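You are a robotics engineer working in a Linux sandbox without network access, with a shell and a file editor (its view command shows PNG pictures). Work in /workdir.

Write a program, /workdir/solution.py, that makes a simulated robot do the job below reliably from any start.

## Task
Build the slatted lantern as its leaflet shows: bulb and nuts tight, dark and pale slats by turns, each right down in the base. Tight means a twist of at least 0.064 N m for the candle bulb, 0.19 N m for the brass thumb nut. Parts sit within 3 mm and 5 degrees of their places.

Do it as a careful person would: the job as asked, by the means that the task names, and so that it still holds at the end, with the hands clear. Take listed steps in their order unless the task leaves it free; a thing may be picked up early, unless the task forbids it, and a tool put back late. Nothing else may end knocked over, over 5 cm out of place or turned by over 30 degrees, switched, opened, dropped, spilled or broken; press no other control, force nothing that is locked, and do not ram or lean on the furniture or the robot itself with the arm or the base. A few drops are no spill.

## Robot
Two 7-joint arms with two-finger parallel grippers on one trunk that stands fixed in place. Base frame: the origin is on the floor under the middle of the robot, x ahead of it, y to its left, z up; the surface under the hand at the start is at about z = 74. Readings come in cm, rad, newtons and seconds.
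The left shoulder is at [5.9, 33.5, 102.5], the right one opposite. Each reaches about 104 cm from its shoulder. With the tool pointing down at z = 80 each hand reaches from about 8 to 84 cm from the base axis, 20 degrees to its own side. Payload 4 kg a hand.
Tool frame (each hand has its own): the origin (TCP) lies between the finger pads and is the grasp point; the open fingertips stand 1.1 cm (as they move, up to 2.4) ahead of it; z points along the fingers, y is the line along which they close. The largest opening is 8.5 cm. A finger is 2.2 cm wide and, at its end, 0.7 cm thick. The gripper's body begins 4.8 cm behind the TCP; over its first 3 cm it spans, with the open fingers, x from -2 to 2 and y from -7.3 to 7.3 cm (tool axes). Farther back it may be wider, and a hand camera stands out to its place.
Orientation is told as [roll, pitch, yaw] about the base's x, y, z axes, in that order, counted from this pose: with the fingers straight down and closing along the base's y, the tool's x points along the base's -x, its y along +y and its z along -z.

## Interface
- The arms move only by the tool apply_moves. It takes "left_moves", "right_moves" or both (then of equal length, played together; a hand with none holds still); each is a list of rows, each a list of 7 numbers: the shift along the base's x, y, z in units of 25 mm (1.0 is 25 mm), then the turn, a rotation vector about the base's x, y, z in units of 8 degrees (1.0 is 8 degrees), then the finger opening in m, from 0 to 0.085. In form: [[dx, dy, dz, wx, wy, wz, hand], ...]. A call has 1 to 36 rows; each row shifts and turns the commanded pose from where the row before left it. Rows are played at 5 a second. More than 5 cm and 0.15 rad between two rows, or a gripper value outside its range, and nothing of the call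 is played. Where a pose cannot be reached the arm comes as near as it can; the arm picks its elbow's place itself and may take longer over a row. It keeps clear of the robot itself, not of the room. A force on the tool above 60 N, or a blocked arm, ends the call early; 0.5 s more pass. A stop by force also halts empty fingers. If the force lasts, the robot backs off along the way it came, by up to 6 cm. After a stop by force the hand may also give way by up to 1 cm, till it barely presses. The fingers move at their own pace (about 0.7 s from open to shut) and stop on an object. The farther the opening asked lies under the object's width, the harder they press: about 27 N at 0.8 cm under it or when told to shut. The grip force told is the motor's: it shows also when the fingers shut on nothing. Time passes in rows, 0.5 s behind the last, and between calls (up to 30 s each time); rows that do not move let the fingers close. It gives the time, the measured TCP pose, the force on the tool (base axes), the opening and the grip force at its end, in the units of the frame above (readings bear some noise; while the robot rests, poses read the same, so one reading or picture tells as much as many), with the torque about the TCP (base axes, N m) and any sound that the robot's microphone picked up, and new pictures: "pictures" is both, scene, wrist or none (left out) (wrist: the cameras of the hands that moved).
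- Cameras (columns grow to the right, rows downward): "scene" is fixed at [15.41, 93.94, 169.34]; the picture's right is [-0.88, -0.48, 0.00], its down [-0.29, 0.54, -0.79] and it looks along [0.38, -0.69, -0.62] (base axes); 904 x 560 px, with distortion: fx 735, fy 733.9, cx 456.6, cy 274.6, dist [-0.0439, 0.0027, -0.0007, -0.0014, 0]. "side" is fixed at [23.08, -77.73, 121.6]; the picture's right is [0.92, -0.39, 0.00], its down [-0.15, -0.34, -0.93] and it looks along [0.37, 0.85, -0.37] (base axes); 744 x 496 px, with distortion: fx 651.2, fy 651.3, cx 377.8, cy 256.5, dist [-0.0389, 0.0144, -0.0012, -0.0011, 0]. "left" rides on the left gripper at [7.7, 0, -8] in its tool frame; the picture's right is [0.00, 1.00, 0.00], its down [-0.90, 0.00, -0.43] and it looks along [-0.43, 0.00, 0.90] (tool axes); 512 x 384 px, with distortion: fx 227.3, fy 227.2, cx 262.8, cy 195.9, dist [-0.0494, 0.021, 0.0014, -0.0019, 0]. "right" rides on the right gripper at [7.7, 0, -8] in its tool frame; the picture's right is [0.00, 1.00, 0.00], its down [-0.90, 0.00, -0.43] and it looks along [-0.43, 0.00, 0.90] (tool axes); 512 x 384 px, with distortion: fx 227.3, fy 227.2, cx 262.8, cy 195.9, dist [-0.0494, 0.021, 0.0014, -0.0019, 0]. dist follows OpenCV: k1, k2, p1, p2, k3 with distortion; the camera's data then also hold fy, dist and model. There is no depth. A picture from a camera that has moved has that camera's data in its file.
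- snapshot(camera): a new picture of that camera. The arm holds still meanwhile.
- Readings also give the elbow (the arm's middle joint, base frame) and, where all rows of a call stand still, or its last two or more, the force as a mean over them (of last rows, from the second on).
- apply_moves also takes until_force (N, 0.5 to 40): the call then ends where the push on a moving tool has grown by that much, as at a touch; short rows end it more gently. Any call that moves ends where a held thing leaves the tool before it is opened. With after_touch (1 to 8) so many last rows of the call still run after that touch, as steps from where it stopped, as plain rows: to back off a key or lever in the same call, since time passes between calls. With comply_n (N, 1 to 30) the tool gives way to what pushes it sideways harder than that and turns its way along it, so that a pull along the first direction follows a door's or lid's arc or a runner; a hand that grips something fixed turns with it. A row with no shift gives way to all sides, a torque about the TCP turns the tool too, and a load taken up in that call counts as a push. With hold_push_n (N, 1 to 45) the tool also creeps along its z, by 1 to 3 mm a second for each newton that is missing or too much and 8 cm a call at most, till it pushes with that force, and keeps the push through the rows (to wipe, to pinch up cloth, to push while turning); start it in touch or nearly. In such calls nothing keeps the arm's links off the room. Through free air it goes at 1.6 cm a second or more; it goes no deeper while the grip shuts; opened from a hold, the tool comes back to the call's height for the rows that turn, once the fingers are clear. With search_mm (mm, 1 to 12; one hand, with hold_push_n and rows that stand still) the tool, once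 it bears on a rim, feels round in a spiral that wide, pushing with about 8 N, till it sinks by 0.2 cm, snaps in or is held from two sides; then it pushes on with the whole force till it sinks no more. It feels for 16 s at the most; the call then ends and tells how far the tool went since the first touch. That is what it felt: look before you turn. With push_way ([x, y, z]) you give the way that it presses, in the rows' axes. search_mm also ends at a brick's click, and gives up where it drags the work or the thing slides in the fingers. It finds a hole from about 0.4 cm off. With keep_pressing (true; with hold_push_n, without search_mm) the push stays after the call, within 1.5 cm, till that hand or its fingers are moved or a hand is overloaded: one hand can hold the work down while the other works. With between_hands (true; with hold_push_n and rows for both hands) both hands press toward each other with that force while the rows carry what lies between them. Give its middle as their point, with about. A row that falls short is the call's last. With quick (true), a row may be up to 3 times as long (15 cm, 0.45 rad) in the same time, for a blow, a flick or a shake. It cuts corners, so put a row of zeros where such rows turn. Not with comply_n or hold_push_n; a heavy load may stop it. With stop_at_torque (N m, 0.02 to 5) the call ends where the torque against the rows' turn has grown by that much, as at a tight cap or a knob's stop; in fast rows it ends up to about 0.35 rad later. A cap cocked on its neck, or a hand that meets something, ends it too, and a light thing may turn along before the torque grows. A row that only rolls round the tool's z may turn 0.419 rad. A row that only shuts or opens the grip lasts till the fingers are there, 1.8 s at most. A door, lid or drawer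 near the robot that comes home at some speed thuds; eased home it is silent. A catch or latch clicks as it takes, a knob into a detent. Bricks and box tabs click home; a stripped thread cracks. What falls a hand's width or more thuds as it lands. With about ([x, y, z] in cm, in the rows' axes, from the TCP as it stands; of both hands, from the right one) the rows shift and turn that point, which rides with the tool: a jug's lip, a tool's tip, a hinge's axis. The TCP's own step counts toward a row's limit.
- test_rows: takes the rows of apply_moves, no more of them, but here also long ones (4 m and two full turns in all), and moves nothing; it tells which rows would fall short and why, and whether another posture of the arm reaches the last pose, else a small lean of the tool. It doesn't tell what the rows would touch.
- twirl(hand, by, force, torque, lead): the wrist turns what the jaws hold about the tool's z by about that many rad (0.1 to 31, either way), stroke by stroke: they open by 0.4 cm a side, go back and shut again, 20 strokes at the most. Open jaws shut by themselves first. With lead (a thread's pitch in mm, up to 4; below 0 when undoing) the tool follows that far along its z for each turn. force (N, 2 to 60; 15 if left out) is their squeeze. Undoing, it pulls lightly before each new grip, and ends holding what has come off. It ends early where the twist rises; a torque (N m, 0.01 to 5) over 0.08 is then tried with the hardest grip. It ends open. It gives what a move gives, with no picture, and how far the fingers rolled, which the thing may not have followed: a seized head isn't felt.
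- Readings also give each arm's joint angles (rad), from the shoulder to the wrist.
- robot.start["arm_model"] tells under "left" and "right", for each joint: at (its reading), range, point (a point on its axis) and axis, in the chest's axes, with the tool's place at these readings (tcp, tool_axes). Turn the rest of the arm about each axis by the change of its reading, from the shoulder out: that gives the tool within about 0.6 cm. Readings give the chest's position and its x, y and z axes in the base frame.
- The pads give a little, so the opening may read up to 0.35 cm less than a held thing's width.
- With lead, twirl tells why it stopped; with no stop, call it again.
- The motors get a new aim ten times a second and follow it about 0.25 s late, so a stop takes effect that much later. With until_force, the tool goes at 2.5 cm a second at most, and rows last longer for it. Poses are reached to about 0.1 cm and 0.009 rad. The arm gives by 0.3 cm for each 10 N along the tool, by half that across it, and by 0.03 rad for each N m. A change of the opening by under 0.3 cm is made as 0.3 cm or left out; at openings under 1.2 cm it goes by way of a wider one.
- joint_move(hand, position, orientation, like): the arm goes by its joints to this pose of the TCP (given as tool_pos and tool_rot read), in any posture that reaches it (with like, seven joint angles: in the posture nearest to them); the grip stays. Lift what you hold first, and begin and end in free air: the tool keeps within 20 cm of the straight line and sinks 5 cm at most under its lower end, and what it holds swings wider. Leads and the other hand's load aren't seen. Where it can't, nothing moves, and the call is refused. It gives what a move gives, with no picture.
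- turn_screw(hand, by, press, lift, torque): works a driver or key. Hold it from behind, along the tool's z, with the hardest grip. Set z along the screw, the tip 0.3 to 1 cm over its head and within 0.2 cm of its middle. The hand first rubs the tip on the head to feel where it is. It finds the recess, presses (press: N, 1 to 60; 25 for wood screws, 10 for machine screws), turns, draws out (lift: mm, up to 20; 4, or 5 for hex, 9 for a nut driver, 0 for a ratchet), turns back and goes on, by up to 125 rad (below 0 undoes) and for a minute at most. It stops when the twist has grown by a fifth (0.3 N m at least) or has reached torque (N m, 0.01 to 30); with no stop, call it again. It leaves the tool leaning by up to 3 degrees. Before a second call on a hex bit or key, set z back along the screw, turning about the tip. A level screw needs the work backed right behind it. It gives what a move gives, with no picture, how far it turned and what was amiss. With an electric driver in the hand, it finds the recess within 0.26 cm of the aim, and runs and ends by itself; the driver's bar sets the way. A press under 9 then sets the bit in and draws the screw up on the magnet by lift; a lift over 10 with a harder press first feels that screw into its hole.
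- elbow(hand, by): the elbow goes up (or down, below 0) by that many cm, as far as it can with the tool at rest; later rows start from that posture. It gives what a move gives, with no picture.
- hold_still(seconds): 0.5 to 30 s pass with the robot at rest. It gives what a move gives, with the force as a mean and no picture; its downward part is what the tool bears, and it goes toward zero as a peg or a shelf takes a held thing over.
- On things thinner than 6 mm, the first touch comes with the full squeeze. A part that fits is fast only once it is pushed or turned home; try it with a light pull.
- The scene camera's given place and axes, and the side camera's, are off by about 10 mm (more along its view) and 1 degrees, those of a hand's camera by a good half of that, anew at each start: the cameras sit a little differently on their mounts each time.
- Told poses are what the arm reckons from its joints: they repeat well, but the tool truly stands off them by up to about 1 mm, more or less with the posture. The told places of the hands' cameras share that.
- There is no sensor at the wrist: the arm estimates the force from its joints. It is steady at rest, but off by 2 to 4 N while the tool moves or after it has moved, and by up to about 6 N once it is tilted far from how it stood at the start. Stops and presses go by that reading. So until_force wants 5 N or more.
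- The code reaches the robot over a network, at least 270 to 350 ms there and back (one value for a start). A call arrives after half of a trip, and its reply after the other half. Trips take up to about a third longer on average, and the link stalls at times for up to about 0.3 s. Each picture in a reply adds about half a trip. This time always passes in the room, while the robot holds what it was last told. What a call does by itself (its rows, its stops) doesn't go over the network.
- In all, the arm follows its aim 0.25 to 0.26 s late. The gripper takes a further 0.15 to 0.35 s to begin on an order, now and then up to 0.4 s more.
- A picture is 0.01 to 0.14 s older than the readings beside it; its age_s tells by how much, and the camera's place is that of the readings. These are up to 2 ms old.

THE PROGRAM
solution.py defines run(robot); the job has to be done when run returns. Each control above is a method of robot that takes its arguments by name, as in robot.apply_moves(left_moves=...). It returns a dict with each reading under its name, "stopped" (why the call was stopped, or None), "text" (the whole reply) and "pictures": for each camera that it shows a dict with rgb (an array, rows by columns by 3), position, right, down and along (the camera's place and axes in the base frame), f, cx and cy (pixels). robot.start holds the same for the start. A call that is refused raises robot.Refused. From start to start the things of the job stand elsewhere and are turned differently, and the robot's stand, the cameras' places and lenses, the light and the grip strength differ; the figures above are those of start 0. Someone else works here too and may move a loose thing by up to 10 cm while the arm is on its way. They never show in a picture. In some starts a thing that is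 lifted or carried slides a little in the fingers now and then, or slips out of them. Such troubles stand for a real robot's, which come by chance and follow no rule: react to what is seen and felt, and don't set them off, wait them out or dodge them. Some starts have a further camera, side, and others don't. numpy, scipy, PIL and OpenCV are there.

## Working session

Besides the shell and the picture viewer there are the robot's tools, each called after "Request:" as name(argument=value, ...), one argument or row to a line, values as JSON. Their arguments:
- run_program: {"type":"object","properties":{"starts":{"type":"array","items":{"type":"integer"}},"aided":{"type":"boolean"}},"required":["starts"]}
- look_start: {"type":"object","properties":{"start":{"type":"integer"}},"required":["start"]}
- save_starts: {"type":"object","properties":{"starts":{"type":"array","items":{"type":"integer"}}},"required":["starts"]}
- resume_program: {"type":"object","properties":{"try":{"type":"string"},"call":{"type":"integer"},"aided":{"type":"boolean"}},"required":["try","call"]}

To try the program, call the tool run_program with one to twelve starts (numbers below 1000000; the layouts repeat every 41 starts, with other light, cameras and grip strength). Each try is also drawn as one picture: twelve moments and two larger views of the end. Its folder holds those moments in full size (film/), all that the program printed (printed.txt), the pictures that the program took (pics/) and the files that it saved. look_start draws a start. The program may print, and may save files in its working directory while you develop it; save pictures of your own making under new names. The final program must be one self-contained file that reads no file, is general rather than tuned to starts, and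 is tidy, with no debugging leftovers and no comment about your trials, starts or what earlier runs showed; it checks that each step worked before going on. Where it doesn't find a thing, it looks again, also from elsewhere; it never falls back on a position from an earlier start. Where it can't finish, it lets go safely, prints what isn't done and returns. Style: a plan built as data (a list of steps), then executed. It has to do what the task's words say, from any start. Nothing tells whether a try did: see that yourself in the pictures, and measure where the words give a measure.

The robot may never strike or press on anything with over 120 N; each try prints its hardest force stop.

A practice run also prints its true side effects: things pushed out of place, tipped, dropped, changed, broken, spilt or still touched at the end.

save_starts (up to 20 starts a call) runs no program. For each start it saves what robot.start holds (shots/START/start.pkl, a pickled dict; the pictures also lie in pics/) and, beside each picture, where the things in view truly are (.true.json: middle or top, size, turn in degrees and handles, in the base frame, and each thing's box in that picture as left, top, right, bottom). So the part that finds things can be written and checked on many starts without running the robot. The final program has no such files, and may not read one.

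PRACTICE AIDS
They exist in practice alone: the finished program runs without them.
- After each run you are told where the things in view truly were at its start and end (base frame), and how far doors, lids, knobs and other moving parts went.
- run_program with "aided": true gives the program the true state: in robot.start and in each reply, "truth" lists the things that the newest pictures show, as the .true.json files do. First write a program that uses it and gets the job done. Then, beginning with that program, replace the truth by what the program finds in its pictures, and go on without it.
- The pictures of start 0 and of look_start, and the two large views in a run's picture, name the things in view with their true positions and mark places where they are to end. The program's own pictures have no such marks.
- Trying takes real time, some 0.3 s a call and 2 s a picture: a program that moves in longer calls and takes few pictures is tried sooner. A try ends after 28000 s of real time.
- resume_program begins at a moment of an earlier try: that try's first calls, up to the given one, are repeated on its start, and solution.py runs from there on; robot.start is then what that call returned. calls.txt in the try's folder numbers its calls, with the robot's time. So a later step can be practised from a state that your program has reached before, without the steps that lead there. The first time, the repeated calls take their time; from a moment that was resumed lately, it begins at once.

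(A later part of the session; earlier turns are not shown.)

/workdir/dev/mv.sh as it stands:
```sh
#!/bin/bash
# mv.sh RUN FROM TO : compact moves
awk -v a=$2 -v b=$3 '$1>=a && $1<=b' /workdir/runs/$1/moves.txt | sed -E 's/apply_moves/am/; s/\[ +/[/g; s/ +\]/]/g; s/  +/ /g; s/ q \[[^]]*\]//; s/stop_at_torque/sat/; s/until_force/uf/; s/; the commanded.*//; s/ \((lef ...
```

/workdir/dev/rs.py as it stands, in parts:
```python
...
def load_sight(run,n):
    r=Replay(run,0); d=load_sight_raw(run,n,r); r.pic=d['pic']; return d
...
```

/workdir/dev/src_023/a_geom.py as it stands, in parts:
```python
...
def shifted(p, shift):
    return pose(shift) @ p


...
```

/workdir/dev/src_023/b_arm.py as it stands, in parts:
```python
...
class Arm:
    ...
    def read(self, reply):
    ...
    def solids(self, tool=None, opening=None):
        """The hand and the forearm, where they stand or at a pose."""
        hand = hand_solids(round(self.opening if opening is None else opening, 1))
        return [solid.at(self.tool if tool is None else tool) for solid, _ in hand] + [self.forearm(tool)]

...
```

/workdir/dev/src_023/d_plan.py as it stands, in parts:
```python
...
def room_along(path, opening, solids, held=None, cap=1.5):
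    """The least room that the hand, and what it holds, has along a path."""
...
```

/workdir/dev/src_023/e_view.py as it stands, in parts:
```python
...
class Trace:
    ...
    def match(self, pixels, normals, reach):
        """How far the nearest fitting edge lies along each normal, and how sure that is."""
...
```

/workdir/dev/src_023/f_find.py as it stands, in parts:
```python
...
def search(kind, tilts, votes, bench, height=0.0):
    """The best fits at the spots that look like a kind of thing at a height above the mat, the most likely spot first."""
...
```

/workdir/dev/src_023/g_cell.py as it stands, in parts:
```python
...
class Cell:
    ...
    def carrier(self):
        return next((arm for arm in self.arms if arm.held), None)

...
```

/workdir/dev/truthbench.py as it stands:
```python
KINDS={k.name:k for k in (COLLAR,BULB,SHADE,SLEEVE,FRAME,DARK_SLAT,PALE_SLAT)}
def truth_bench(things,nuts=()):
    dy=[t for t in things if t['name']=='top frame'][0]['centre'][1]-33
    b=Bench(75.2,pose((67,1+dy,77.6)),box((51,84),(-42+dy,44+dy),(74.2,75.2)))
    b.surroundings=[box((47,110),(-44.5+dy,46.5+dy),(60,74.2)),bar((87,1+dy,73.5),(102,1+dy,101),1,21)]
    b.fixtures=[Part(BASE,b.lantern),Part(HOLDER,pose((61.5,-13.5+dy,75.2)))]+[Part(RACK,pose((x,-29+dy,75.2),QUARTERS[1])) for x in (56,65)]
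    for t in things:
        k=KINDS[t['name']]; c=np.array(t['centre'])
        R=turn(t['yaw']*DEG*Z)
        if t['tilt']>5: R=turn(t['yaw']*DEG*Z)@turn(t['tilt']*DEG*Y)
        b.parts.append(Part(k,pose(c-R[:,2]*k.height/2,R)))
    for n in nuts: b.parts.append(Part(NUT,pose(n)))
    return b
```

```bash
cd /workdir/dev; cat src/e_view.py
```

```text
# ----------------------------------------------------------------------------------------------
# Pictures, and fitting the known shapes to their edges
# ----------------------------------------------------------------------------------------------

POOR_MERIT, FAIR_MERIT, GOOD_MERIT = 0.25, 0.36, 0.55
FIXED = (1e-3,) * 3 + (1e-5,) * 3
TONE_MIX = np.array([[0.33, 0.34, 0.33], [0.9, -0.9, 0], [0.45, 0.45, -0.9]], np.float32)
SHADE_MIX = np.array([[0.33, 0.34, 0.33], [1, 0, -1], [-0.5, 1, -0.5]], np.float32)


def remembered(method):
    """Keeps a method's results for as long as its object lives."""
    def recall(self, *key):
        if (method, key) not in self.known:
            self.known[method, key] = method(self, *key)
        return self.known[method, key]
    return recall


class View:
    """A picture, the pose of its camera, and the solids that stood in front of it."""

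    def __init__(self, picture, lens_error=np.eye(4), screens=()):
        self.rgb, self.screens = np.ascontiguousarray(picture["rgb"]), list(screens)
        self.focal = np.array([picture["f"], picture.get("fy", picture["f"])], float)
        self.centre = np.array([picture["cx"], picture["cy"]], float)
        self.distortion = np.array(picture.get("dist", np.zeros(5)), float)
        axes = np.column_stack([picture["right"], picture["down"], picture["along"]])
        self.told = pose(picture["position"], Rotation.from_matrix(axes).as_matrix())
        self.place = self.told @ lens_error
        self.size = np.array(self.rgb.shape[1::-1])
        self.tones = cv2.GaussianBlur(self.rgb.astype(np.float32) @ TONE_MIX.T, (0, 0), 0.6)
        across, down = (cv2.Sobel(self.tones, -1, *order) / 8 for order in ((1, 0), (0, 1)))
        energy = (across ** 2 + down ** 2).sum(2)
        self.grain = 1.0 + math.sqrt(np.percentile(energy, 40))
        lean = np.dstack([(across ** 2 - down ** 2).sum(2), 2 * (across * down).sum(2)])
        self.edges = cv2.GaussianBlur(lean / (energy + (2.5 * self.grain) ** 2)[..., None], (0, 0), 0.7)
        self.white, self.known = np.full(3, 150.0), {}

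    @property
    def eye(self):
        return self.place[:3, 3]

    def project(self, points):
        local = (points - self.eye) @ self.place[:3, :3]
        depth = np.maximum(local[..., 2], 1e-3)
        x, y = np.clip(local[..., 0] / depth, -2, 2), np.clip(local[..., 1] / depth, -2, 2)
        k1, k2, p1, p2, k3 = self.distortion
        r2 = x * x + y * y
        scale = 1 + r2 * (k1 + r2 * (k2 + r2 * k3)) * (r2 < 3) + 2 * (p1 * y + p2 * x)
        return np.stack([x * scale + p2 * r2, y * scale + p1 * r2], -1) * self.focal + self.centre

    def rays(self, pixels):
        flat = cv2.undistortPoints(((pixels - self.centre) / self.focal).reshape(-1, 1, 2), np.eye(3), self.distortion)
        return unit(np.column_stack([flat[:, 0], np.ones(len(flat))]) @ self.place[:3, :3].T)

    def sees(self, points, solids=(), screened=True):
        pixels = self.project(points)
        seen = ((pixels > 4) & (pixels < self.size - 5)).all(1)
        if not seen.any():
            return seen
        ways = unit(points - self.eye)
        middle = unit(ways[seen].mean(0))
        spread = math.acos(min((ways[seen] @ middle).min(), 1))
        for solid in [*self.screens, *solids] if screened else solids:
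            to_solid = solid.place[:3, 3] - self.eye
            far, size = length(to_solid), length(solid.half)
            if far < size or math.acos(np.clip(to_solid @ middle / far, -1, 1)) < spread + math.asin(size / far):
                seen &= ~solid.blocks(self.eye, points)
        return seen

    @cached_property
    def clear(self):
        """1 where the picture is not taken up by the robot itself, else 0."""
        columns, rows = np.meshgrid(*(np.arange(2, n, 4.0) - 0.5 for n in self.size))
        points = self.eye + 100 * self.rays(np.dstack([columns, rows]))
        hidden = np.any([solid.blocks(self.eye, points, -0.15) for solid in self.screens] + [points[:, 0] * 0], 0)
        return cv2.resize(1 - hidden.reshape(rows.shape).astype(np.float32), tuple(self.size))

    @cached_property
    def shades(self):
        """Each pixel's colour against the mat's."""
        return np.log((cv2.GaussianBlur(self.rgb.astype(np.float32), (0, 0), 0.8) + 8) / (self.white + 8)) @ SHADE_MIX.T

    @remembered
    def likeness(self, colour):
        """How well each pixel agrees with a colour, beside whether it counts."""
        low, high = np.transpose(colour)
        outside = np.maximum(np.maximum(low - self.shades, self.shades - high), 0) / (0.12, 0.035, 0.008)
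        return np.dstack([np.exp(-(outside ** 2).sum(2)) * self.clear, self.clear]).astype(np.float32)


def sample(image, pixels):
    """An image's values at some pixels."""
    flat = pixels.reshape(-1, 2).astype(np.float32)
    table = np.resize(flat, (len(flat) // 1000 + 1, 1000, 2))
    values = cv2.remap(image, table, None, cv2.INTER_LINEAR, borderMode=cv2.BORDER_CONSTANT)
    return values.reshape(-1, *image.shape[2:])[:len(flat)].reshape(*pixels.shape[:-1], *image.shape[2:])


class Trace:
    """The edges of a thing that a view ought to show, as points in the thing's frame."""

    def __init__(self, kind, place, view, solids, pixels_apart=3.0):
        self.view = view
        eye = carry(inverse(place), view.eye)
        spacing = pixels_apart * length(eye - kind.height / 2 * Z) / view.focal[0]
        pieces = []
        for piece in [*kind.solids, *kind.holes]:
            points, along, inward, contour = piece.outline(eye, spacing)
            hole = piece.half[2] == 0
            keep = contour if hole else np.ones(len(points), bool)
            for other in kind.solids:
                if other is not piece:
                    keep = keep & ~other.blocks(eye, points) & (hole | (other.distance(points) > 0.01))
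            foreshortened = np.linalg.norm(np.cross(along, unit(points - eye)), axis=1)
            darker = contour & (kind.colour in (BLACK, DARK) or hole and kind is not COLLAR)
            pieces.append(np.column_stack([kind.tapered(points), along, inward, np.where(contour, 1, 0.3) * foreshortened, darker])[keep])
        pieces = np.vstack(pieces)
        self.whole = pieces[:, 9].sum()
        pieces = pieces[view.sees(carry(place, pieces[:, :3]), solids, kind is not FINGERS)]
        self.points, self.along, self.inward = pieces[:, :3], pieces[:, 3:6], pieces[:, 6:9]
        self.weight, self.darker = pieces[:, 9], pieces[:, 10] > 0

    def laid(self, place):
        """The edge points in the room and in the picture, and the edges' outward normals in the picture."""
        points = carry(place, self.points)
        pixels, ahead, inside = self.view.project(points + 0.01 * np.stack([0 * points, self.along, self.inward]) @ place[:3, :3].T)
        normals = unit(ahead - pixels)[:, ::-1] * (1, -1)
        return points, pixels, normals * np.where(((inside - pixels) * normals).sum(1) > 0, -1, 1)[:, None]

    def match(self, pixels, normals, reach):
        """How far the nearest fitting edge lies along each normal, and how sure that is."""
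        steps = np.arange(-reach - 1, reach + 1.01, 0.5)
        beside = normals[:, None, None, ::-1] * (1, -1) * np.array([-1.2, 0, 1.2])[:, None]
        tones = sample(self.view.tones, pixels[:, None, None] + steps[:, None, None] * normals[:, None, None] + beside).mean(2)
        slope = tones[:, 2:] - tones[:, :-2]
        strength = np.linalg.norm(slope, axis=2) * np.where(self.darker[:, None] & (slope[..., 0] < 0), 0.25, 1)
        before, here, after = strength[:, :-2], strength[:, 1:-1], strength[:, 2:]
        appeal = np.sqrt(here) * ((here >= before) & (here > after)) * np.exp(-0.7 * (steps[2:-2] / reach) ** 2)
        pick = np.arange(len(pixels)), appeal.argmax(1)
        before, here, after = before[pick], here[pick], after[pick]
        offset = steps[2:-2][pick[1]] + 0.25 * np.clip((after - before) / np.maximum(2 * here - before - after, 1e-6), -1, 1)
        return offset, (appeal[pick] > 0) * here ** 4 / (here ** 4 + (2 * self.view.grain) ** 4)


def traces(kind, place, views, solids, pixels_apart=3.0):
    middle = carry(place, [kind.height / 2 * Z])
    near = [view for view in views if (np.abs(view.project(middle) - view.size / 2) < view.size * 0.9).all()]
    return [t for t in (Trace(kind, place, view, solids, pixels_apart) for view in near) if len(t.points) >= 4]


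def scan(kind, place, shifts, views, solids):
    """How well the pictures' edges agree with a thing at each of some shifts from a pose."""
    total, weight = np.zeros(len(shifts)), 6.0
    for trace in traces(kind, place, views, solids, 5.0):
        some = slice(None, None, len(trace.points) // 50 + 1)
        points, _, normals = (values[some] for values in trace.laid(place))
        wanted = np.column_stack([normals[:, 0] ** 2 - normals[:, 1] ** 2, 2 * normals[:, 0] * normals[:, 1]])
        found = sample(trace.view.edges, trace.view.project(points + shifts[:, None]))
        total += np.maximum((found * wanted).sum(2), -0.2) @ trace.weight[some]
        weight += trace.weight[some].sum()
    return total / weight


@dataclass(eq=False)
class Body:
    """A thing to be fitted. The slack is how far it may shift and turn in the pivot's frame."""
    kind: Kind
    place: np.ndarray
    views: list
    solids: list                            # what may hide it
    slack: tuple = FIXED
    pivot: np.ndarray = None
    agreement: float = 0.0                  # the share of the expected edges that is there
    seen: float = 0.0                       # how many whole outlines the pictures ought to show

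    def merit(self):
        share = colour_share(self.kind, self.place, self.views, self.solids)
        return self.agreement * min(1, self.seen + 0.4) * min(1, 0.2 + 2 * share)

    def is_there(self):
        return self.agreement > 0.55 or self.merit() > POOR_MERIT


def fit(bodies, rigs=(), reaches=(3, 2, 1.5, 1.5)):
    """Moves things, and the cameras of each rig alike, till the things' edges lie on the pictures'.

    A rig is a pair of views and their slack. Each thing may look a little larger or smaller than its model."""
    found = [(n, trace) for n, body in enumerate(bodies) for trace in traces(body.kind, body.place, body.views, body.solids)]
    pivots = [pose(carry(b.place, b.kind.height / 2 * Z)) if b.pivot is None else b.pivot for b in bodies]
    slacks = [(*b.slack, 0.06 / np.ptp(b.kind.skin(), axis=0).max()) for b in bodies] + [(*slack, 1) for _, slack in rigs]
    prior = np.diag(1 / np.square(np.ravel(slacks)))
    change, moves = np.zeros(len(prior)), [np.eye(4)] * (len(bodies) + len(rigs))
    first = {thing: thing.place for thing in [*bodies, *(view for views, _ in rigs for view in views)]}

    def levers(frame, points, pull):
        pull = pull @ frame[:3, :3]
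        return np.hstack([pull, np.cross(carry(inverse(frame), points), pull)])

    for reach in reaches if found else ():
        slopes, offsets, weights, owners = [], [], [], []
        for n, trace in found:
            points, pixels, normals = trace.laid(bodies[n].place)
            offset, sure = trace.match(pixels, normals, reach)
            pull = ((trace.view.project(points + 0.01 * np.eye(3)[:, None]) - pixels) * normals).sum(2).T / 0.01
            slope = np.zeros((len(points), len(moves), 7))
            slope[:, n, :6] = levers(shifted(pivots[n], pivots[n][:3, :3] @ moves[n][:3, 3]), points, pull)
            slope[:, n, 6] = ((points - carry(bodies[n].place, bodies[n].kind.height / 2 * Z)) * pull).sum(1)
            for m, (views, _) in enumerate(rigs, len(bodies)):
                slope[:, m, :6] = -levers(trace.view.place, points, pull) * (trace.view in views)
            for column, values in zip((slopes, offsets, weights, owners),
                                      (slope.reshape(len(points), -1), offset, sure * trace.weight, np.full(len(points), n))):
                column.append(values)
        slopes, offsets, weights, owners = (np.concatenate(column) for column in (slopes, offsets, weights, owners))
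        step = np.zeros(len(change))
        for scale in np.array([1, 0.6, 0.4, 0.35]) * reach:
            trust = weights / (1 + ((offsets - slopes @ step) / scale) ** 2) ** 2
            step = np.linalg.solve(slopes.T @ (slopes * trust[:, None]) + prior, slopes.T @ (trust * offsets) - prior @ change)
        change = change + step
        change[6::7] = 0
        moves = [pose(c[:3], turn(c[3:6])) for c in change.reshape(-1, 7)]
        hits = weights * np.exp(-((offsets - slopes @ step) / 0.9) ** 2)
        for n, body in enumerate(bodies):
            body.place = pivots[n] @ moves[n] @ inverse(pivots[n]) @ first[body]
            body.agreement = hits[owners == n].sum() / (sum(t.weight.sum() for m, t in found if m == n) + 3)
            body.seen = sum(t.weight.sum() / t.whole for m, t in found if m == n)
        for (views, _), move in zip(rigs, moves[len(bodies):]):
            for view in views:
                view.place = first[view] @ move


def refit(body, shifts, swings=((0, 0, 0),)):
    """Fits a thing that has most likely stayed, but may have moved by one of some shifts and swings in its pivot's frame."""
    pivot, rough = pose(carry(body.place, body.kind.height / 2 * Z)) if body.pivot is None else body.pivot, []
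    shifts = shifts @ pivot[:3, :3].T
    for swing in swings:
        place = turned(body.place, pivot[:3, :3] @ swing, pivot[:3, 3])
        scores = scan(body.kind, place, shifts, body.views, body.solids) - np.linalg.norm(shifts * (0.06, 0.06, 0.015), axis=1)
        rough.append((scores.max(), shifted(place, shifts[scores.argmax()])))
    rival = replace(body, place=max(rough, key=lambda item: item[0])[1])
    for each in body, rival:
        fit([each], reaches=(5, 3, 2, 1.5))
    return rival if rival.merit() > 1.05 * body.merit() + 0.02 else body


def grid(x, y, z, step):
    """Shifts up to a bound along each axis."""
    return np.array(list(product(*(np.arange(-bound, bound + step / 2, step) for bound in (x, y, z)))))


def colour_share(kind, place, views, solids):
    """The share of a thing's visible body that has its colour."""
    points = carry(place, kind.tinted())
    votes = sum(view.sees(points + 0.6 * unit(view.eye - points), solids) @ sample(view.likeness(kind.colour), view.project(points))
                for view in views)
    return votes[0] / (votes[1] + 0.5)


def calibrate(views):
    """The error of a hand camera's mount that makes the features of its pictures meet in the room."""
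    sift, features, pairs = cv2.SIFT_create(1500, contrastThreshold=0.02), [], []
    for view in views:
        grey = cv2.resize(cv2.cvtColor(view.rgb, cv2.COLOR_RGB2GRAY), None, fx=1.5, fy=1.5, interpolation=cv2.INTER_CUBIC)
        keys, looks = sift.detectAndCompute(grey, None)
        pixels = (np.array([key.pt for key in keys]).reshape(-1, 2) + 0.25) / 1.5 - 0.5
        features.append((view.rays(pixels) @ view.place[:3, :3], looks))

    def misses(error, pairs):
        mount, result = pose(error[:3], turn(error[3:])), []
        for a, b, ways_a, ways_b in pairs:
            a, b = a.told @ mount, b.told @ mount
            plane = unit(np.cross(b[:3, 3] - a[:3, 3], ways_a @ a[:3, :3].T))
            result.append((plane * (ways_b @ b[:3, :3].T)).sum(1) * views[0].focal[0])
        return np.concatenate(result)

    for (a, (ways_a, looks_a)), (b, (ways_b, looks_b)) in combinations(zip(views, features), 2):
        matches = np.array([(m.queryIdx, m.trainIdx) for m, second in cv2.BFMatcher().knnMatch(looks_a, looks_b, k=2)
                            if m.distance < 0.75 * second.distance]).reshape(-1, 2)
        if len(matches) >= 8 and length(a.eye - b.eye) > 3:
            ways_a, ways_b = ways_a[matches[:, 0]], ways_b[matches[:, 1]]
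            good = (np.linalg.norm(ways_a - ways_b, axis=1) > 0.02) & (np.abs(misses(np.zeros(6), [(a, b, ways_a, ways_b)])) < 12)
            pairs.append((a, b, ways_a[good], ways_b[good]))
    if sum(len(pair[2]) for pair in pairs) < 60:
        raise Trouble("the pictures have too little in common to calibrate a hand camera")
    error, usual = np.zeros(6), np.array([0.6, 0.6, 0.6, 0.012, 0.012, 0.012])
    for scale in (2, 0.6, 0.3):
        error = least_squares(lambda e: np.append(misses(e, pairs), 0.15 * e / usual), error, loss="cauchy", f_scale=scale, x_scale=usual).x
    return pose(error[:3], turn(error[3:]))
```

```bash
cd /workdir/dev; export OMP_NUM_THREADS=1; W=230 ./mv.sh 023_start106 66 84 | grep -v snap; W=110 S=380 C=4 python rs.py 023_start106:63 023_start106:68 023_start106:71 023_start106:78 2>&1 | tail -5; ls /workdir/runs/023_start106/sight_0[678]*
```

```text
66 t=148.0 am l 1 [66.8 6.04 83.67] yaw -0 lean 18 f [-1.3 0.5 -0.3] tq [-0.08 -0.16 0.09] op 5.68 sq 26.9 
67 t=149.0 am l 1 [66.75 5.91 83.47] yaw -0 lean 18 f [-1.7 -0.3 -1.1] tq [0.08 -0.22 0.2] op 5.68 sq 26.6 
68 t=151.4 am l 11 {'uf': 8} [66.89 5.93 82.69] yaw -0 lean 18 f [1.5 0.8 0.3] tq [-0.23 0.03 0.01] op 5.68 sq 26.4 stopped in row 8: the force on the tool changed by as much as was asked
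71 t=153.8 am l 1 [66.69 5.9 83.42] yaw -0 lean 18 f [-0.4 1.1 -1.0] tq [-0.28 -0.05 -0.03] op 5.68 sq 26.1 
74 t=156.6 am l 4 [66.22 5.98 83.46] yaw 0 lean 38 f [3.3 -0.2 -0.5] tq [-0.14 0.29 0.19] op 5.68 sq 26.3 
75 t=157.6 am l 1 [66.28 6. 83.43] yaw 0 lean 38 f [4.6 0.2 5.2] tq [-0.19 0.63 0.25] op 5.68 sq 26.7 
76 t=158.6 am l 1 [66.29 6.03 83.42] yaw 0 lean 38 f [4.7 0.8 8.8] tq [-0.43 0.65 -0.11] op 5.68 sq 26.6 
77 t=159.6 am l 1 [66.15 6.06 83.34] yaw 0 lean 39 f [7.5 -3.8 7.8] tq [-0.04 0.4 0.59] op 5.68 sq 26.4 
78 t=161.1 am l 12 {'uf': 8} [66.2 6.11 83.25] yaw 0 lean 38 f [2.1 1.6 0.1] tq [-0.32 0.24 -0.16] op 5.68 sq 26.3 stopped in row 4: the force on the tool changed by as much as was asked
81 t=163.3 am l 1 [66.24 6.15 83.51] yaw 1 lean 38 f [1.9 2.1 -0.3] tq [-0.38 0.25 -0.21] op 5.68 sq 26.6 
84 t=166.0 am l 3 [66.14 6.16 84.01] yaw 1 lean 54 f [4.7 5.0 14.5] tq [-0.85 1.13 -0.37] op 5.68 sq 26.4 
023_start106:63 brass collar [66.88  5.96 95.32] ax [0.5 0.3] tilt 0.6 hd 0.1 merit 0.44 agr 0.70 seen 1.00 ['/workdir/runs/023_start106/pics/075_left.png']
023_start106:68 brass collar [66.74  5.98 81.25] ax [3.  0.8] tilt 3.1 hd -0.5 merit 0.45 agr 0.58 seen 1.72 ['/workdir/runs/023_start106/pics/080_left.png', '/workdir/runs/023_start106/pics/081_right.png']
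023_start106:71 brass collar [66.96  5.96 80.51] ax [20.3 -1.4] tilt 20.4 hd -0.2 merit 0.50 agr 0.69 seen 1.66 ['/workdir/runs/023_start106/pics/086_left.png', '/workdir/runs/023_start106/pics/087_right.png']
023_start106:78 brass collar [66.83  5.92 81.27] ax [20.2 -1.3] tilt 20.3 hd -0.2 merit 0.43 agr 0.65 seen 1.67 ['/workdir/runs/023_start106/pics/089_left.png', '/workdir/runs/023_start106/pics/090_right.png']
/workdir/runs/023_start106/sight_060.pkl
/workdir/runs/023_start106/sight_063.pkl
/workdir/runs/023_start106/sight_068.pkl
/workdir/runs/023_start106/sight_071.pkl
/workdir/runs/023_start106/sight_078.pkl
/workdir/runs/023_start106/sight_081.pkl
/workdir/runs/023_start106/sight_088.pkl
```

View /workdir/v/rs.png

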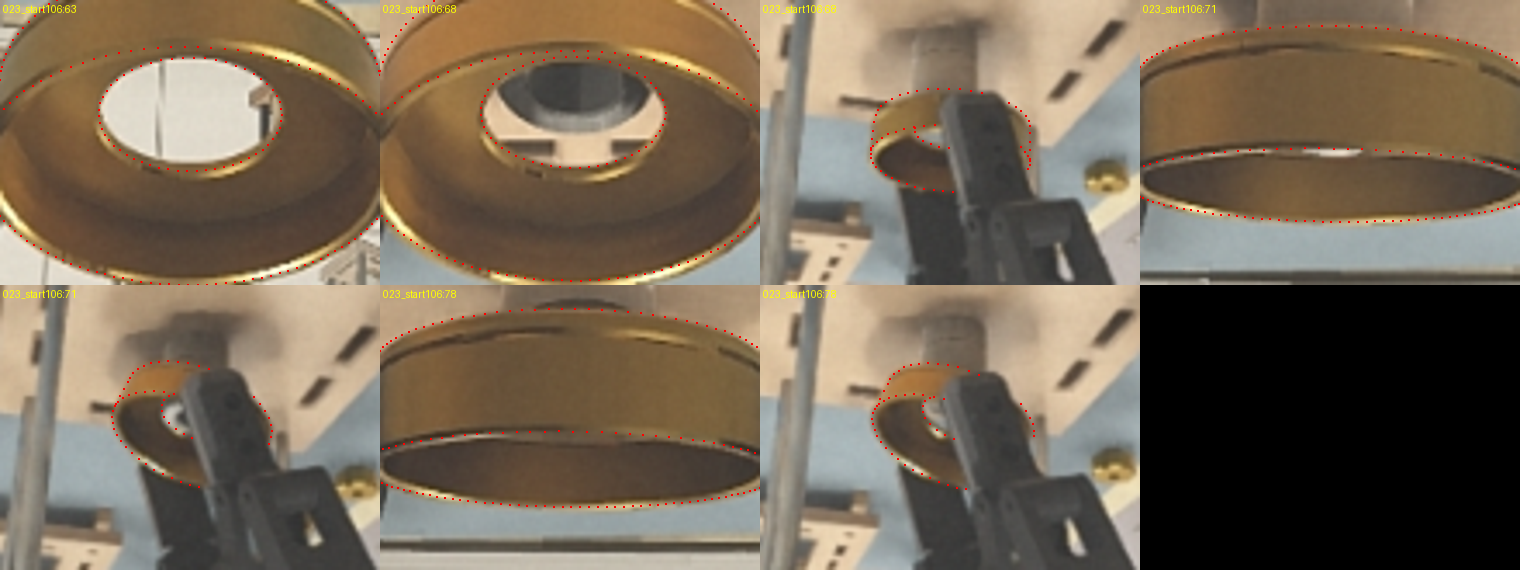

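```bash
cd /workdir/dev; cat > t64.py <<'E'
import re,glob,numpy as np
for f in sorted(glob.glob('/workdir/runs/0[12]*/log.txt')):
    run=f.split('/')[-2]
    if int(run[:3])<15: continue
    for blk in open(f).read().split('\nSTEP ')[1:]:
        L=blk.split('\n'); title=L[0].split(': ')[1]
        for i,l in enumerate(L):
            m=re.match(r'\s+lower (\d+) short (\S+)',l)
            if m and 'sight' in L[i+1]:
                a=re.search(r'ax \[(.*?)\] tilt (\S+).*? (\S+)deg',L[i+1])
                if a and float(a[3])>5:
                    nxt=[re.sub(r'\s+lower \d+ short (\S+).*',r'\1',x) if 'lower' in x else ('st'+re.search(r'lean \S+',x)[0][4:] if 'steer' in x else x[:50]) for x in L[i+2:] if 'lower' in x or 'steer' in x or not x.startswith(' ')]
                    print(run,title[:22],m[1],'short',m[2],'ax',a[1],'turn',a[3],'->',nxt[:7])
E
python t64.py
```

```text
015_start12 collar over the socket 39 short 2.87 ax 10.7  0.2 turn 10.7 -> ['st 29', '0.07']
015_start13 nut onto the far left  242 short 0.11 ax -7.8 -4.4 turn 8.2 -> ['st 7', '0.23', '-0.14', '']
015_start9 collar over the socket 39 short 2.58 ax 15.   0.5 turn 15.2 -> ['st 34', '3.01', '0.16']
015_start9 collar over the socket 47 short 3.01 ax 14.7  0.3 turn 14.3 -> ['0.16']
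015_start9 collar over the socket 51 short 0.16 ax  5.5 -0.1 turn 13.1 -> []
016_start15 collar over the socket 42 short 2.52 ax 18.9 -0.7 turn 18.9 -> ['0.10']
016_start15 collar over the socket 46 short 0.10 ax  0.8 -0.1 turn 18.1 -> []
021_start125 nut onto the near righ 632 short -0.02 ax -7.6  0.5 turn 7.4 -> ['st 12', 'st 12', '0.35', 'st 12', '0.34', '0.11', 'nut onto the near right rod: the left arm stopped:']
021_start138 nut onto the near righ 483 short 0.15 ax 7.4 7.8 turn 10.8 -> ['st 30', '0.04', '0.05', 'st 14', '0.12', 'nut onto the near right rod: no thumb nut can be t', 'nut onto the near right rod: the left arm stopped:']
021_start138 nut onto the near righ 609 short 0.16 ax 6.6 7.3 turn 8.9 -> ['st 28', '0.16', '0.09', 'st 14', '0.10', 'st 11', '0.14']
021_start138 nut onto the near righ 652 short 0.10 ax 7.  6.3 turn 10.2 -> ['st 11', '0.14', 'nut onto the near right rod: no thumb nut can be t', 'st 15', '0.17', 'st 14', '0.06']
021_start138 nut onto the near righ 673 short 0.14 ax 3.8 3.6 turn 5.3 -> ['nut onto the near right rod: no thumb nut can be t', 'st 15', '0.17', 'st 14', '0.06', 'st 15', '0.11']
021_start138 nut onto the near righ 773 short 0.04 ax 5.2 5.6 turn 8.5 -> ['nut onto the near right rod: no thumb nut can be t', 'nut onto the near right rod: the left arm stopped:', 'st 12', '0.19', 'st 15', '0.11', 'st 26']
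021_start138 nut onto the near righ 873 short 0.11 ax 7.4 8.3 turn 11.0 -> ['st 26', '0.21', 'nut onto the near right rod: the left arm stopped:', 'st 15', '0.08', 'st 8', '0.13']
021_start138 nut onto the near righ 944 short 0.08 ax 6.5 6.4 turn 9.9 -> ['st 8', '0.13', 'st 15', '0.20', 'nut onto the near right rod: the thumb nut slipped', 'nut onto the near right rod: the left arm stopped:']
021_start83 collar over the socket 74 short 2.78 ax 15.8 -0.6 turn 15.7 -> ['collar over the socket: the left arm stopped: the ', 'st 17', '2.83', '-0.13']
021_start85 nut onto the far left  297 short 0.29 ax -10.6   0.5 turn 10.0 -> ['-0.33', 'nut onto the far left rod: the thumb nut is not se', 'st 17', '0.98', 'st 19', '1.04', '0.49']
022_start89 collar over the socket 44 short 2.40 ax 23.  -0.8 turn 23.0 -> ['st 26', '1.92', '-0.04']
022_start90 nut onto the far right 432 short -0.33 ax -18.3   0.4 turn 16.8 -> ['st 14', 'st 14', '0.08']
023_start106 collar over the socket 68 short 2.73 ax 20.3 -1.4 turn 20.7 -> ['st 39', '3.65', 'collar over the socket: the left arm stopped: the ', 'st 16', '0.03']
023_start106 collar over the socket 78 short 3.65 ax 16.1  0.3 turn 16.0 -> ['collar over the socket: the left arm stopped: the ', 'st 16', '0.03']
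023_start220 collar over the socket 40 short 2.79 ax 15.8 -0.7 turn 15.8 -> ['st 34', '3.39', '2.08', 'collar over the socket: the brass collar slipped o', 'st 16', '0.00']
023_start220 nut onto the near righ 702 short 0.31 ax 13.3 -3.4 turn 12.7 -> ['nut onto the near right rod: the thumb nut is not ', 'nut onto the near right rod: no thumb nut is in si', 'nut onto the near right rod: no thumb nut is in si', 'nut onto the near right rod: no thumb nut is in si', 'nut onto the near right rod: no thumb nut is in si', 'nut onto the near right rod: no thumb nut is in si', 'nut onto the near right rod: no thumb nut is in si']
```

```bash
cd /workdir/dev; sed -n 1,215p src/d_plan.py
```

```text
# ----------------------------------------------------------------------------------------------
# Choosing grips and ways
# ----------------------------------------------------------------------------------------------

RELEASE_PLAY = 0.9                          # how much wider the fingers open to let a part go
MEETING, APPROACH = (50.0, 0.0, 106.0), 7.0  # where the hands pass a part on, and their straight way to it
ALL_WAYS = (X, Y, Z, -X, -Y, -Z)


def grip_pose(kind, hold, lean, flush=(-Z,), steep=0.55):
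    """The tool's pose in a part's frame; along the ways that they point steeply, the fingertips stay within its outline."""
    height, depth, width = hold
    axes = facing(math.pi / 2 * (kind in SLATS and width > 1), lean)
    tip = height * Z + depth * axes[:, 2]
    for way in flush:
        if way @ axes[:, 2] > steep:
            tip -= way * max(tip @ way + 1.1 * abs(way @ axes[:, 0]) + 0.15 - (kind.skin() @ way).max(), 0)
    return pose(tip - fingertip(width) * axes[:, 2], axes)


@lru_cache(None)
def grips(kind, leans=None):
    """The ways to hold a kind of part: a cost, the tool's pose in the part's frame and the width.

    These are the usual grips, or else the side holds at some leans in degrees."""
    if leans is None:
        ways = [(0.6 * rank + 0.5 * abs(lean * DEG) + 0.6 * (lean < 0), hold, lean, () if kind.stand else (-Z,), 0.55)
                for (rank, hold), lean in product(enumerate(kind.holds), kind.leans)]
    else:
        ways = [(0.1 * rank + cost, hold, lean, ALL_WAYS, steep)
                for (rank, hold), lean, (cost, steep) in product(enumerate(kind.side_holds), leans, ((0, 2), (0.3, 0.55), (0.5, 0.45)))]
    found = {}
    for (cost, hold, lean, flush, steep), side in product(ways, (-5.75, 5.75) if kind is FRAME else (0,)):
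        grip = shifted(grip_pose(kind, hold, lean * DEG, flush, steep), side * Y)
        if leans is None or room_along([grip], hold[2], kind.solids, cap=0.1) > -0.2:
            found.setdefault(grip.round(3).tobytes(), (cost, grip, hold[2]))
    return list(found.values())


def makeshift_grips(kind):
    return grips(kind, tuple(range(-165, 181, 15)))


def end_for_end(kind, place):
    return place @ pose(kind.height * Z, DOWN)


def spins(kind, place):
    """The poses in which a part is the same as at a place; one of them has its y axis level."""
    if kind.spins > 4:
        axis = place[:3, 2]
        side = unit(np.cross(Z, axis)) if abs(axis[2]) < math.cos(3 * DEG) else unit(np.cross(axis, X))
        place = pose(place[:3, 3], np.column_stack([np.cross(side, axis), side, axis]))
    return [end @ pose(axes=turn(2 * math.pi * k / kind.spins * Z))
            for end in [place, end_for_end(kind, place)][:1 + kind.reversible] for k in range(kind.spins)]


def twin(kind, place, like):
    """Of the poses in which a part is the same as at a place, the one that is turned most like another."""
    if kind.reversible and place[:3, 2] @ like[:3, 2] < 0:
        place = end_for_end(kind, place)
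    if kind.spins > 4:
        return pose(place[:3, 3], turn_between(like[:3, 2], place[:3, 2]) @ like[:3, :3])
    return min(spins(kind, place), key=lambda p: gap_between(p, like)[1])


def room_along(path, opening, solids, held=None, cap=1.5):
    """The least room that the hand, and what it holds, has along a path."""
    points, margins = hand_skin(round(opening, 1))
    if held is not None:
        load = carry(held.offset, held.part.kind.skin())
        points, margins = np.vstack([points, load]), np.concatenate([margins, np.full(len(load), 0.1)])
    least = cap
    for first in range(0, len(path), 4):
        least = min(least, clearance(np.array([carry(p, points) for p in path[first:first + 4]]), margins, solids, cap))
        if least < -0.5:
            break
    return least


def room_between(arm, tools, other, other_tool):
    """The least room between one arm at some poses and the other at one."""
    points = np.vstack([carry(other_tool, hand_skin(WIDEST)[0][::2]), other.forearm(other_tool).skin(4)])
    return clearance(points, 0.5, [solid for tool in tools for solid in arm.solids(tool)], 4)


def lowest(tool, held=None):
    """The height of the lowest point of a hand and of what it holds."""
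    load = [] if held is None else [carry(held.offset, held.part.kind.skin())]
    return carry(tool, np.vstack([hand_skin(WIDEST / 2)[0], *load]))[:, 2].min()


def rise_needed(tool, ceiling, held=None):
    return max(ceiling - lowest(tool, held), 0.0)


def column(arm, foot, straight, rise, step=2.0):
    """Poses from a pose upward: upright as far as straight, then leaning as the reach demands."""
    rise = max(rise, straight)
    heights = np.unique(np.concatenate([np.linspace(0, straight, math.ceil(straight / step) + 1),
                                        np.linspace(straight, rise, math.ceil((rise - straight) / step) + 1)]))
    return [shifted(foot, h * Z) if h <= straight else arm.within_reach(shifted(foot, h * Z)) for h in heights]


def column_cost(arm, bench, foot, straight, opening, held, bound, leeway):
    """What it costs to come down onto a pose and to leave it again; infinite where it cannot be done."""
    if foot[2, 2] > -0.3:
        return math.inf
    strain = max(arm.strain(foot), arm.strain(shifted(foot, straight * Z)))
    cost = 1.5 * strain ** 2 + 0.1 * abs(arm.wrist_joints(foot)[1] - 2.0) + 0.08 * max(-arm.sign * foot[1, 3] - 5, 0)
    if strain > 1 + leeway or cost >= bound:
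        return math.inf
    solids = bench.solids(held.part)
    if room_along([foot], opening, solids, cap=0.1) < -leeway:
        return math.inf
    underside = carry(foot @ held.offset, held.part.kind.skin())[:, 2].min()
    tall = [solid for solid in solids if solid.extent()[1][2] > underside + 0.4]
    path = column(arm, foot, straight, rise_needed(foot, bench.ceiling(), held))
    cost += 0.3 * max(arm.strain(p) for p in path[::3]) ** 2 + gap_between(path[0], path[-1])[1]
    free = [p for p in path if p[2, 3] - foot[2, 3] > straight + 0.01]
    room = min(room_along(path, opening, tall), room_along(free, opening, tall, held) + 0.5 * held.interim)
    return math.inf if room < -leeway else cost + 0.6 * (1.5 - room) ** 2


def best_column(arm, bench, held, place, straight, opening, bound=math.inf, leeway=0.0):
    """The cost and the tool's pose of the cheapest way to have a held part at a place; no pose where there is none."""
    best = bound, None
    tools = [p @ inverse(held.offset) for p in spins(held.part.kind, place)]
    for tool in sorted((tool for tool in tools if tool[2, 2] < -0.3), key=arm.strain):
        cost = column_cost(arm, bench, tool, straight, opening, held, best[0], leeway)
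        if cost < best[0]:
            best = cost, tool
    return best


@dataclass
class Transfer:
    """How a part gets from where it lies to a place."""
    arm: Arm
    held: Hold
    pick: np.ndarray
    opening: float
    cost: float


def draw_out(bench, part):
    """How far a part is lifted straight up from where it rests."""
    if tilt(part.place) > 15 * DEG:
        return 0.8
    if bench.surrounds(part):
        return max(bench.lantern[2, 3] + ROD_TIP + 0.3 - part.place[2, 3], 0.8)
    return 3.6 if part.kind in (SLEEVE, *SLATS) else 2.2 if part.kind in (BULB, FRAME) else 0.8


def openings(width):
    """How wide the fingers may open to go round a part, and what that costs."""
    return (min(width + 1.8, WIDEST), 0.0), (width + 0.7, 0.5)


def best_transfer(arms, bench, parts, place, straight, choice):
    """The cheapest way to take one of the parts to a place with one of some grips, or None."""
    best, kind = None, parts[0].kind
    for arm, (cost, grip, width) in product(arms, choice):
        bound = best.cost if best else math.inf
        holds = [Hold(part, inverse(grip), width) for part in parts]
        if not any((p @ grip)[2, 2] < -0.3 for part in parts for p in spins(kind, part.place)):
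            continue
        more, put = best_column(arm, bench, holds[0], place, straight, width + RELEASE_PLAY, bound - cost)
        for held, (opening, extra) in product(holds, openings(width)) if put is not None else ():
            spent = cost + more + extra
            last, pick = best_column(arm, bench, held, held.part.place, draw_out(bench, held.part), opening, bound - spent)
            if pick is not None:
                bound = spent + last
                best = Transfer(arm, held, pick, opening, bound)
    return best


def placing_grips(arm, bench, part, place, straight):
    """The usual grips with which an arm can put a part at a place, with what that costs."""
    found = [(cost, grip, width, *best_column(arm, bench, Hold(part, inverse(grip), width), place, straight, width + RELEASE_PLAY))
             for cost, grip, width in grips(part.kind)]
    return [(cost + more, grip, width) for cost, grip, width, more, tool in found if tool is not None]


def best_pick(handicaps, bench, part, bound=math.inf):
    """The cheapest way for one of some arms to get hold of a part anyhow, or None."""
    best, options = None, []
    for place, (cost, grip, width) in product(spins(part.kind, part.place), makeshift_grips(part.kind)):
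        tool = place @ grip
        if tool[2, 2] < -0.45:
            cost += 0.8 * math.acos(min(-tool[2, 2], 1)) + 1.5 * abs(tool[2, 1])
            options += [(cost + handicap + extra, arm, tool, Hold(part, inverse(grip), width, True), opening)
                        for (arm, handicap), (opening, extra) in product(handicaps.items(), openings(width))]
    for least, arm, tool, held, opening in sorted(options, key=lambda option: option[0]):
        if least >= bound:
            break
        cost = least + column_cost(arm, bench, tool, draw_out(bench, part), opening, held, bound - least, 0.0)
        if cost < bound:
            best, bound = Transfer(arm, held, tool, opening, cost), cost
    return best


def best_handover(giver, taker, bench, choice):
    """The poses of both hands at which the taker gets one of some grips on the giver's part, and its hold; or None."""
    held, part, fits = giver.held, giver.held.part, []
    hand = [solid for solid, _ in hand_solids(round(held.width + RELEASE_PLAY, 1))]
    for (cost, grip, width), place in product(choice, spins(part.kind, held.offset)):
        tool = place @ grip
        apart = [tool] + [p for d in (2, 4, APPROACH) for p in (tool @ pose(-d * Z), shifted(tool, d * Z))]
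        room = room_along(apart, width + RELEASE_PLAY, hand)
        if room > 0.15:
            fits.append((cost + (1.5 - room) ** 2, tool, Hold(part, inverse(grip), width)))
    middle = carry(held.offset, part.kind.height / 2 * Z)
```

```bash
cd /workdir/dev; export OMP_NUM_THREADS=1; sed -n 1,30p rs.py; cat t60.py | head -30; cat x_stop.py; cat mk.sh
```

```text
# replay of a sight call: python rs.py RUN CALL
exec(open('/workdir/dev/off.py').read())
_d=open('/workdir/dev/dbg.py').read()
exec(_d[_d.index("def pdesc"):_d.index("def extra")]); exec(_d[_d.index("KINDS_ ="):_d.index("class Pk")]); exec(_d[_d.index("def load_cell"):_d.index("def wrapf")])
class Replay:
    def __init__(s,run,pic):
        s.files=sorted(glob.glob(f'/workdir/runs/{run}/pics/*.png'),key=lambda f:int(os.path.basename(f).split('_')[0])); s.files=[f for f in s.files if not os.path.basename(f).startswith('000')]; s.pic=pic; s.shown=[]
    def snapshot(s,camera):
        f=s.files[s.pic]; s.pic+=1; assert camera in f,(f,camera); s.shown.append(f)
        d=json.load(open(f.replace('.png','.json'))); d['rgb']=np.array(Image.open(f).convert('RGB')); return {'pictures':{camera:d}}
def load_sight(run,n):
    r=Replay(run,0); d=load_sight_raw(run,n,r); r.pic=d['pic']; return d
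def load_sight_raw(run,n,r):
    class U(pickle.Unpickler):
        def persistent_load(s,p): return KINDS_[p[1]] if p[0]=='kind' else r
    raw=U(open(f'/workdir/runs/{run}/sight_{n:03d}.pkl','rb')).load(); seen={}
    def mk(o):
        if isinstance(o,dict) and '__cls' in o:
            if id(o) not in seen:
                c=globals()[o['__cls']]; x=seen[id(o)]=c.__new__(c); x.__dict__.update({k:mk(v) for k,v in o.items() if k!='__cls'})
            return seen[id(o)]
        return type(o)(mk(v) for v in o) if type(o) in (list,tuple) else o
    out={k:mk(v) for k,v in raw.items()}; b=out['cell'].bench
    if b is not None and 'stands' not in b.__dict__: b.stands, b.surroundings = b.surroundings[2:], b.surroundings[:2]
    return out
def replay(run,n):
    d=load_sight(run,n); c=d['cell']; arms=[a for a in c.arms if a.side in d['arms']]; was=d['part'].place
    body=c.sight(d['part'],arms,*d['args'],**d['kw']); return c,d['part'],body,was
def sights(run): return sorted(int(f[-7:-4]) for f in glob.glob(f'/workdir/runs/{run}/sight_*.pkl'))
def prev(run,n): return max(k for k in sights(run) if k<n)
# put_away from odd holds, in the stub
exec(open('stub.py').read().split("if __name__=='__main__':\n    for run")[0])
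import random
random.seed(1)
for kind in (NUT,COLLAR,SLEEVE,SHADE,BULB,DARK_SLAT,FRAME):
  for n in range(3):
    r=Fake(pickle.load(open(f'/workdir/shots/0/start.pkl','rb'))); cell=Cell(r); r.bind(cell); b=cell.bench=bench_of('006_start0'); cell.surveys=2
    part=b.loose(kind)[0]; cost,grip,width=random.choice(makeshift_grips(kind)); arm=random.choice(cell.arms)
    arm.go(line(arm.tool,shifted(arm.tool,8*Z)))
    arm.set_grip(width-SQUEEZE); arm.held=Hold(part,inverse(grip),width,True); part.place=arm.load()
    print(kind.name,arm.side,desc(grip),width); t0=time.time()
    try: put_away(cell); print('      ->',part.place[:3,3],tilt(part.place)/DEG)
    except Trouble as e: print('  TROUBLE',e)
    print('      cpu %.1f'%(time.time()-t0))
STOP_AT = 3
#!/bin/bash
# mk.sh files... : src + files -> solution.py
cd /workdir/dev; cat src/[a-z]_*.py "$@" > ../solution.py
```

```bash
cd /workdir/dev; export OMP_NUM_THREADS=1; head -20 off.py; cat > t65.py <<'E'
s=open('rs.py').read(); exec(s[:s.index('def prev')])
for run,n in (('023_start106',78),('023_start220',49),('023_start220',40),('023_start106',68)):
    d=load_sight(run,n); c=d['cell']; arm=c.carrier(); b=c.bench
    for dz in (0,-0.3,-1,-2,-3):
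        T=shifted(arm.tool,dz*Z)
        print(run,n,dz,T[:3,3], 'room', round(room_along([T],arm.opening,b.solids(arm.held.part)),2))
E
python t65.py
```

```text
import pickle,sys,json,glob,time,os
for f in sorted(glob.glob('/workdir/dev/src/[a-z]_*.py')): exec(compile(open(f).read(),f,'exec'))
exec(open('/workdir/dev/truthbench.py').read())
from PIL import Image, ImageDraw
np.set_printoptions(precision=2,suppress=True,linewidth=200)
def things(s):
    th={}
    for f in glob.glob(f'/workdir/shots/{s%41}/pics/*.true.json'):
        for t in json.load(open(f))['things']: th[(t['name'],tuple(t['centre']))]=t
    return list(th.values())
def loadview(f,lens=np.eye(4),opening=8.5):
    f=f.replace('.png',''); d=json.load(open(f+'.json')); d['rgb']=np.array(Image.open(f+'.png').convert('RGB'))
    v=View(d,lens); v.name=f; v.opening=opening; rescreen(v); return v
def rescreen(v):
    tool=v.told@inverse(CAMERA_MOUNT); v.screens=[s.at(tool) for s,_ in hand_solids(v.opening)[:14]]
def survey(run):
    out=[];L={}
    for side in ('left','right'):
        V=[loadview(f) for f in sorted(glob.glob(f'/workdir/runs/{run}/pics/*_{side}.png'))[1:8]]
        c=f'/workdir/dev/cache/{run}_{side}.npy'
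023_start106 78 0 [66.2   6.11 83.25] room -0.4
023_start106 78 -0.3 [66.2   6.11 82.95] room -0.4
023_start106 78 -1 [66.2   6.11 82.25] room -0.4
023_start106 78 -2 [66.2   6.11 81.25] room -0.4
023_start106 78 -3 [66.2   6.11 80.25] room -0.4
023_start220 49 0 [66.48  0.98 83.09] room -0.44
023_start220 49 -0.3 [66.48  0.98 82.79] room -0.44
023_start220 49 -1 [66.48  0.98 82.09] room -0.44
023_start220 49 -2 [66.48  0.98 81.09] room -0.44
023_start220 49 -3 [66.48  0.98 80.09] room -0.44
023_start220 40 0 [66.81  0.94 82.67] room 0.79
023_start220 40 -0.3 [66.81  0.94 82.37] room 0.79
023_start220 40 -1 [66.81  0.94 81.67] room 0.79
023_start220 40 -2 [66.81  0.94 80.67] room 0.72
023_start220 40 -3 [66.81  0.94 79.67] room -0.28
023_start106 68 0 [66.89  5.93 82.69] room 0.91
023_start106 68 -0.3 [66.89  5.93 82.39] room 0.91
023_start106 68 -1 [66.89  5.93 81.69] room 0.91
023_start106 68 -2 [66.89  5.93 80.69] room 0.76
023_start106 68 -3 [66.89  5.93 79.69] room -0.24
```

```bash
cd /workdir/dev; cat t62.py; python t62.py 15
```

```text
# the last sight before letting go, by kind: miss, short, tilt and what followed
import re,glob,collections,sys,numpy as np
S=collections.defaultdict(list)
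num=lambda s:np.array([float(x) for x in s.split()])
for f in sorted(glob.glob('/workdir/runs/0[12]*/log.txt')):
    run=f.split('/')[-2]
    if int(run[:3])<int(sys.argv[1]): continue
    for blk in open(f).read().split('\nSTEP ')[1:]:
        L=blk.split('\n'); title=L[0].split(': ')[1]; kind=title.split()[0] if 'slat' not in title else 'slat'
        idx=[i for i,l in enumerate(L) if l.startswith('    lower')]
        for i in idx:
            m=re.match(r'\s+lower (\d+) short (\S+) miss \[(.*?)\]',L[i]); rest=[l for l in L[i+1:] if 'SOUND' not in l]
            s=re.search(r'sight (\d+) \w+ .*?: \[(.*?)\] ax .* tilt (\S+) .* moved \[(.*?)\] .* merit (\S+) .* seen (\S+)',rest[0]) if rest else None
            if not s or float(s[3])>60 or num(s[2])[2]<75.9 and kind!='slat': continue
            last=not any(l.startswith(('    lower','    steer')) for l in rest[1:4])
            bad=any('not seen' in l for l in rest[1:4])
            mv=num(s[4]); miss=num(m[3])+mv[:2]
            S[kind].append((run,m[1],np.hypot(*miss),float(m[2])+mv[2],float(s[3]),float(s[5]),float(s[6]),last,bad))
for k,v in S.items():
    a=np.array([x[2:5] for x in v if x[7] and not x[8]]); print(k,len(a),'pct 50/90/97/100 miss',np.percentile(a[:,0],(50,90,97,100)).round(2),'short',np.percentile(a[:,1],(0,10,50,90,100)).round(2),'tilt',np.percentile(a[:,2],(50,90,97,100)).round(1))
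    for x in v:
        if x[8] or k in sys.argv and (not x[7] or x[2]>0.17 or x[4]>3): print('    ',x[0],x[1],'miss %.2f short %.2f tilt %.1f merit %.2f seen %.2f'%x[2:7],'RELEASED' if x[7] else '','BAD' if x[8] else '')
collar 31 pct 50/90/97/100 miss [0.06 0.14 0.41 1.46] short [-0.12 -0.05  0.05  0.21  3.68] tilt [ 1.6  4.4 15.8 16.1]
bulb 28 pct 50/90/97/100 miss [0.05 0.09 0.14 0.3 ] short [-0.29 -0.09 -0.02  0.04  0.07] tilt [0.8 1.4 2.1 3.6]
shade 24 pct 50/90/97/100 miss [0.1  0.16 0.17 0.17] short [0.01 0.08 0.1  0.14 0.3 ] tilt [0.3 0.5 2.2 4.1]
sleeve 110 pct 50/90/97/100 miss [0.08 0.13 0.15 0.19] short [-0.15 -0.    0.08  0.15  0.23] tilt [0.3 0.7 1.  1.3]
frame 26 pct 50/90/97/100 miss [0.08 0.14 0.22 0.42] short [-0.03  0.    0.05  0.2   0.35] tilt [0.2 0.8 1.4 1.6]
nut 71 pct 50/90/97/100 miss [0.06 0.13 0.23 0.64] short [-0.18  0.04  0.1   0.15  0.21] tilt [0.9 1.5 1.7 3.2]
     016_start15 822 miss 0.14 short 0.00 tilt 1.1 merit 0.09 seen 1.16 RELEASED BAD
     021_start85 301 miss 0.99 short -0.37 tilt 12.9 merit 0.17 seen 1.23 RELEASED BAD
     023_start220 702 miss 0.38 short 0.04 tilt 13.8 merit 0.63 seen 1.11 RELEASED BAD
slat 109 pct 50/90/97/100 miss [0.16 0.28 0.42 0.49] short [-0.56 -0.25  0.09  0.32 15.04] tilt [0.6 1.1 1.9 2.8]
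     020_start121 914 miss 0.67 short 0.61 tilt 1.3 merit 0.52 seen 0.42 RELEASED BAD
```

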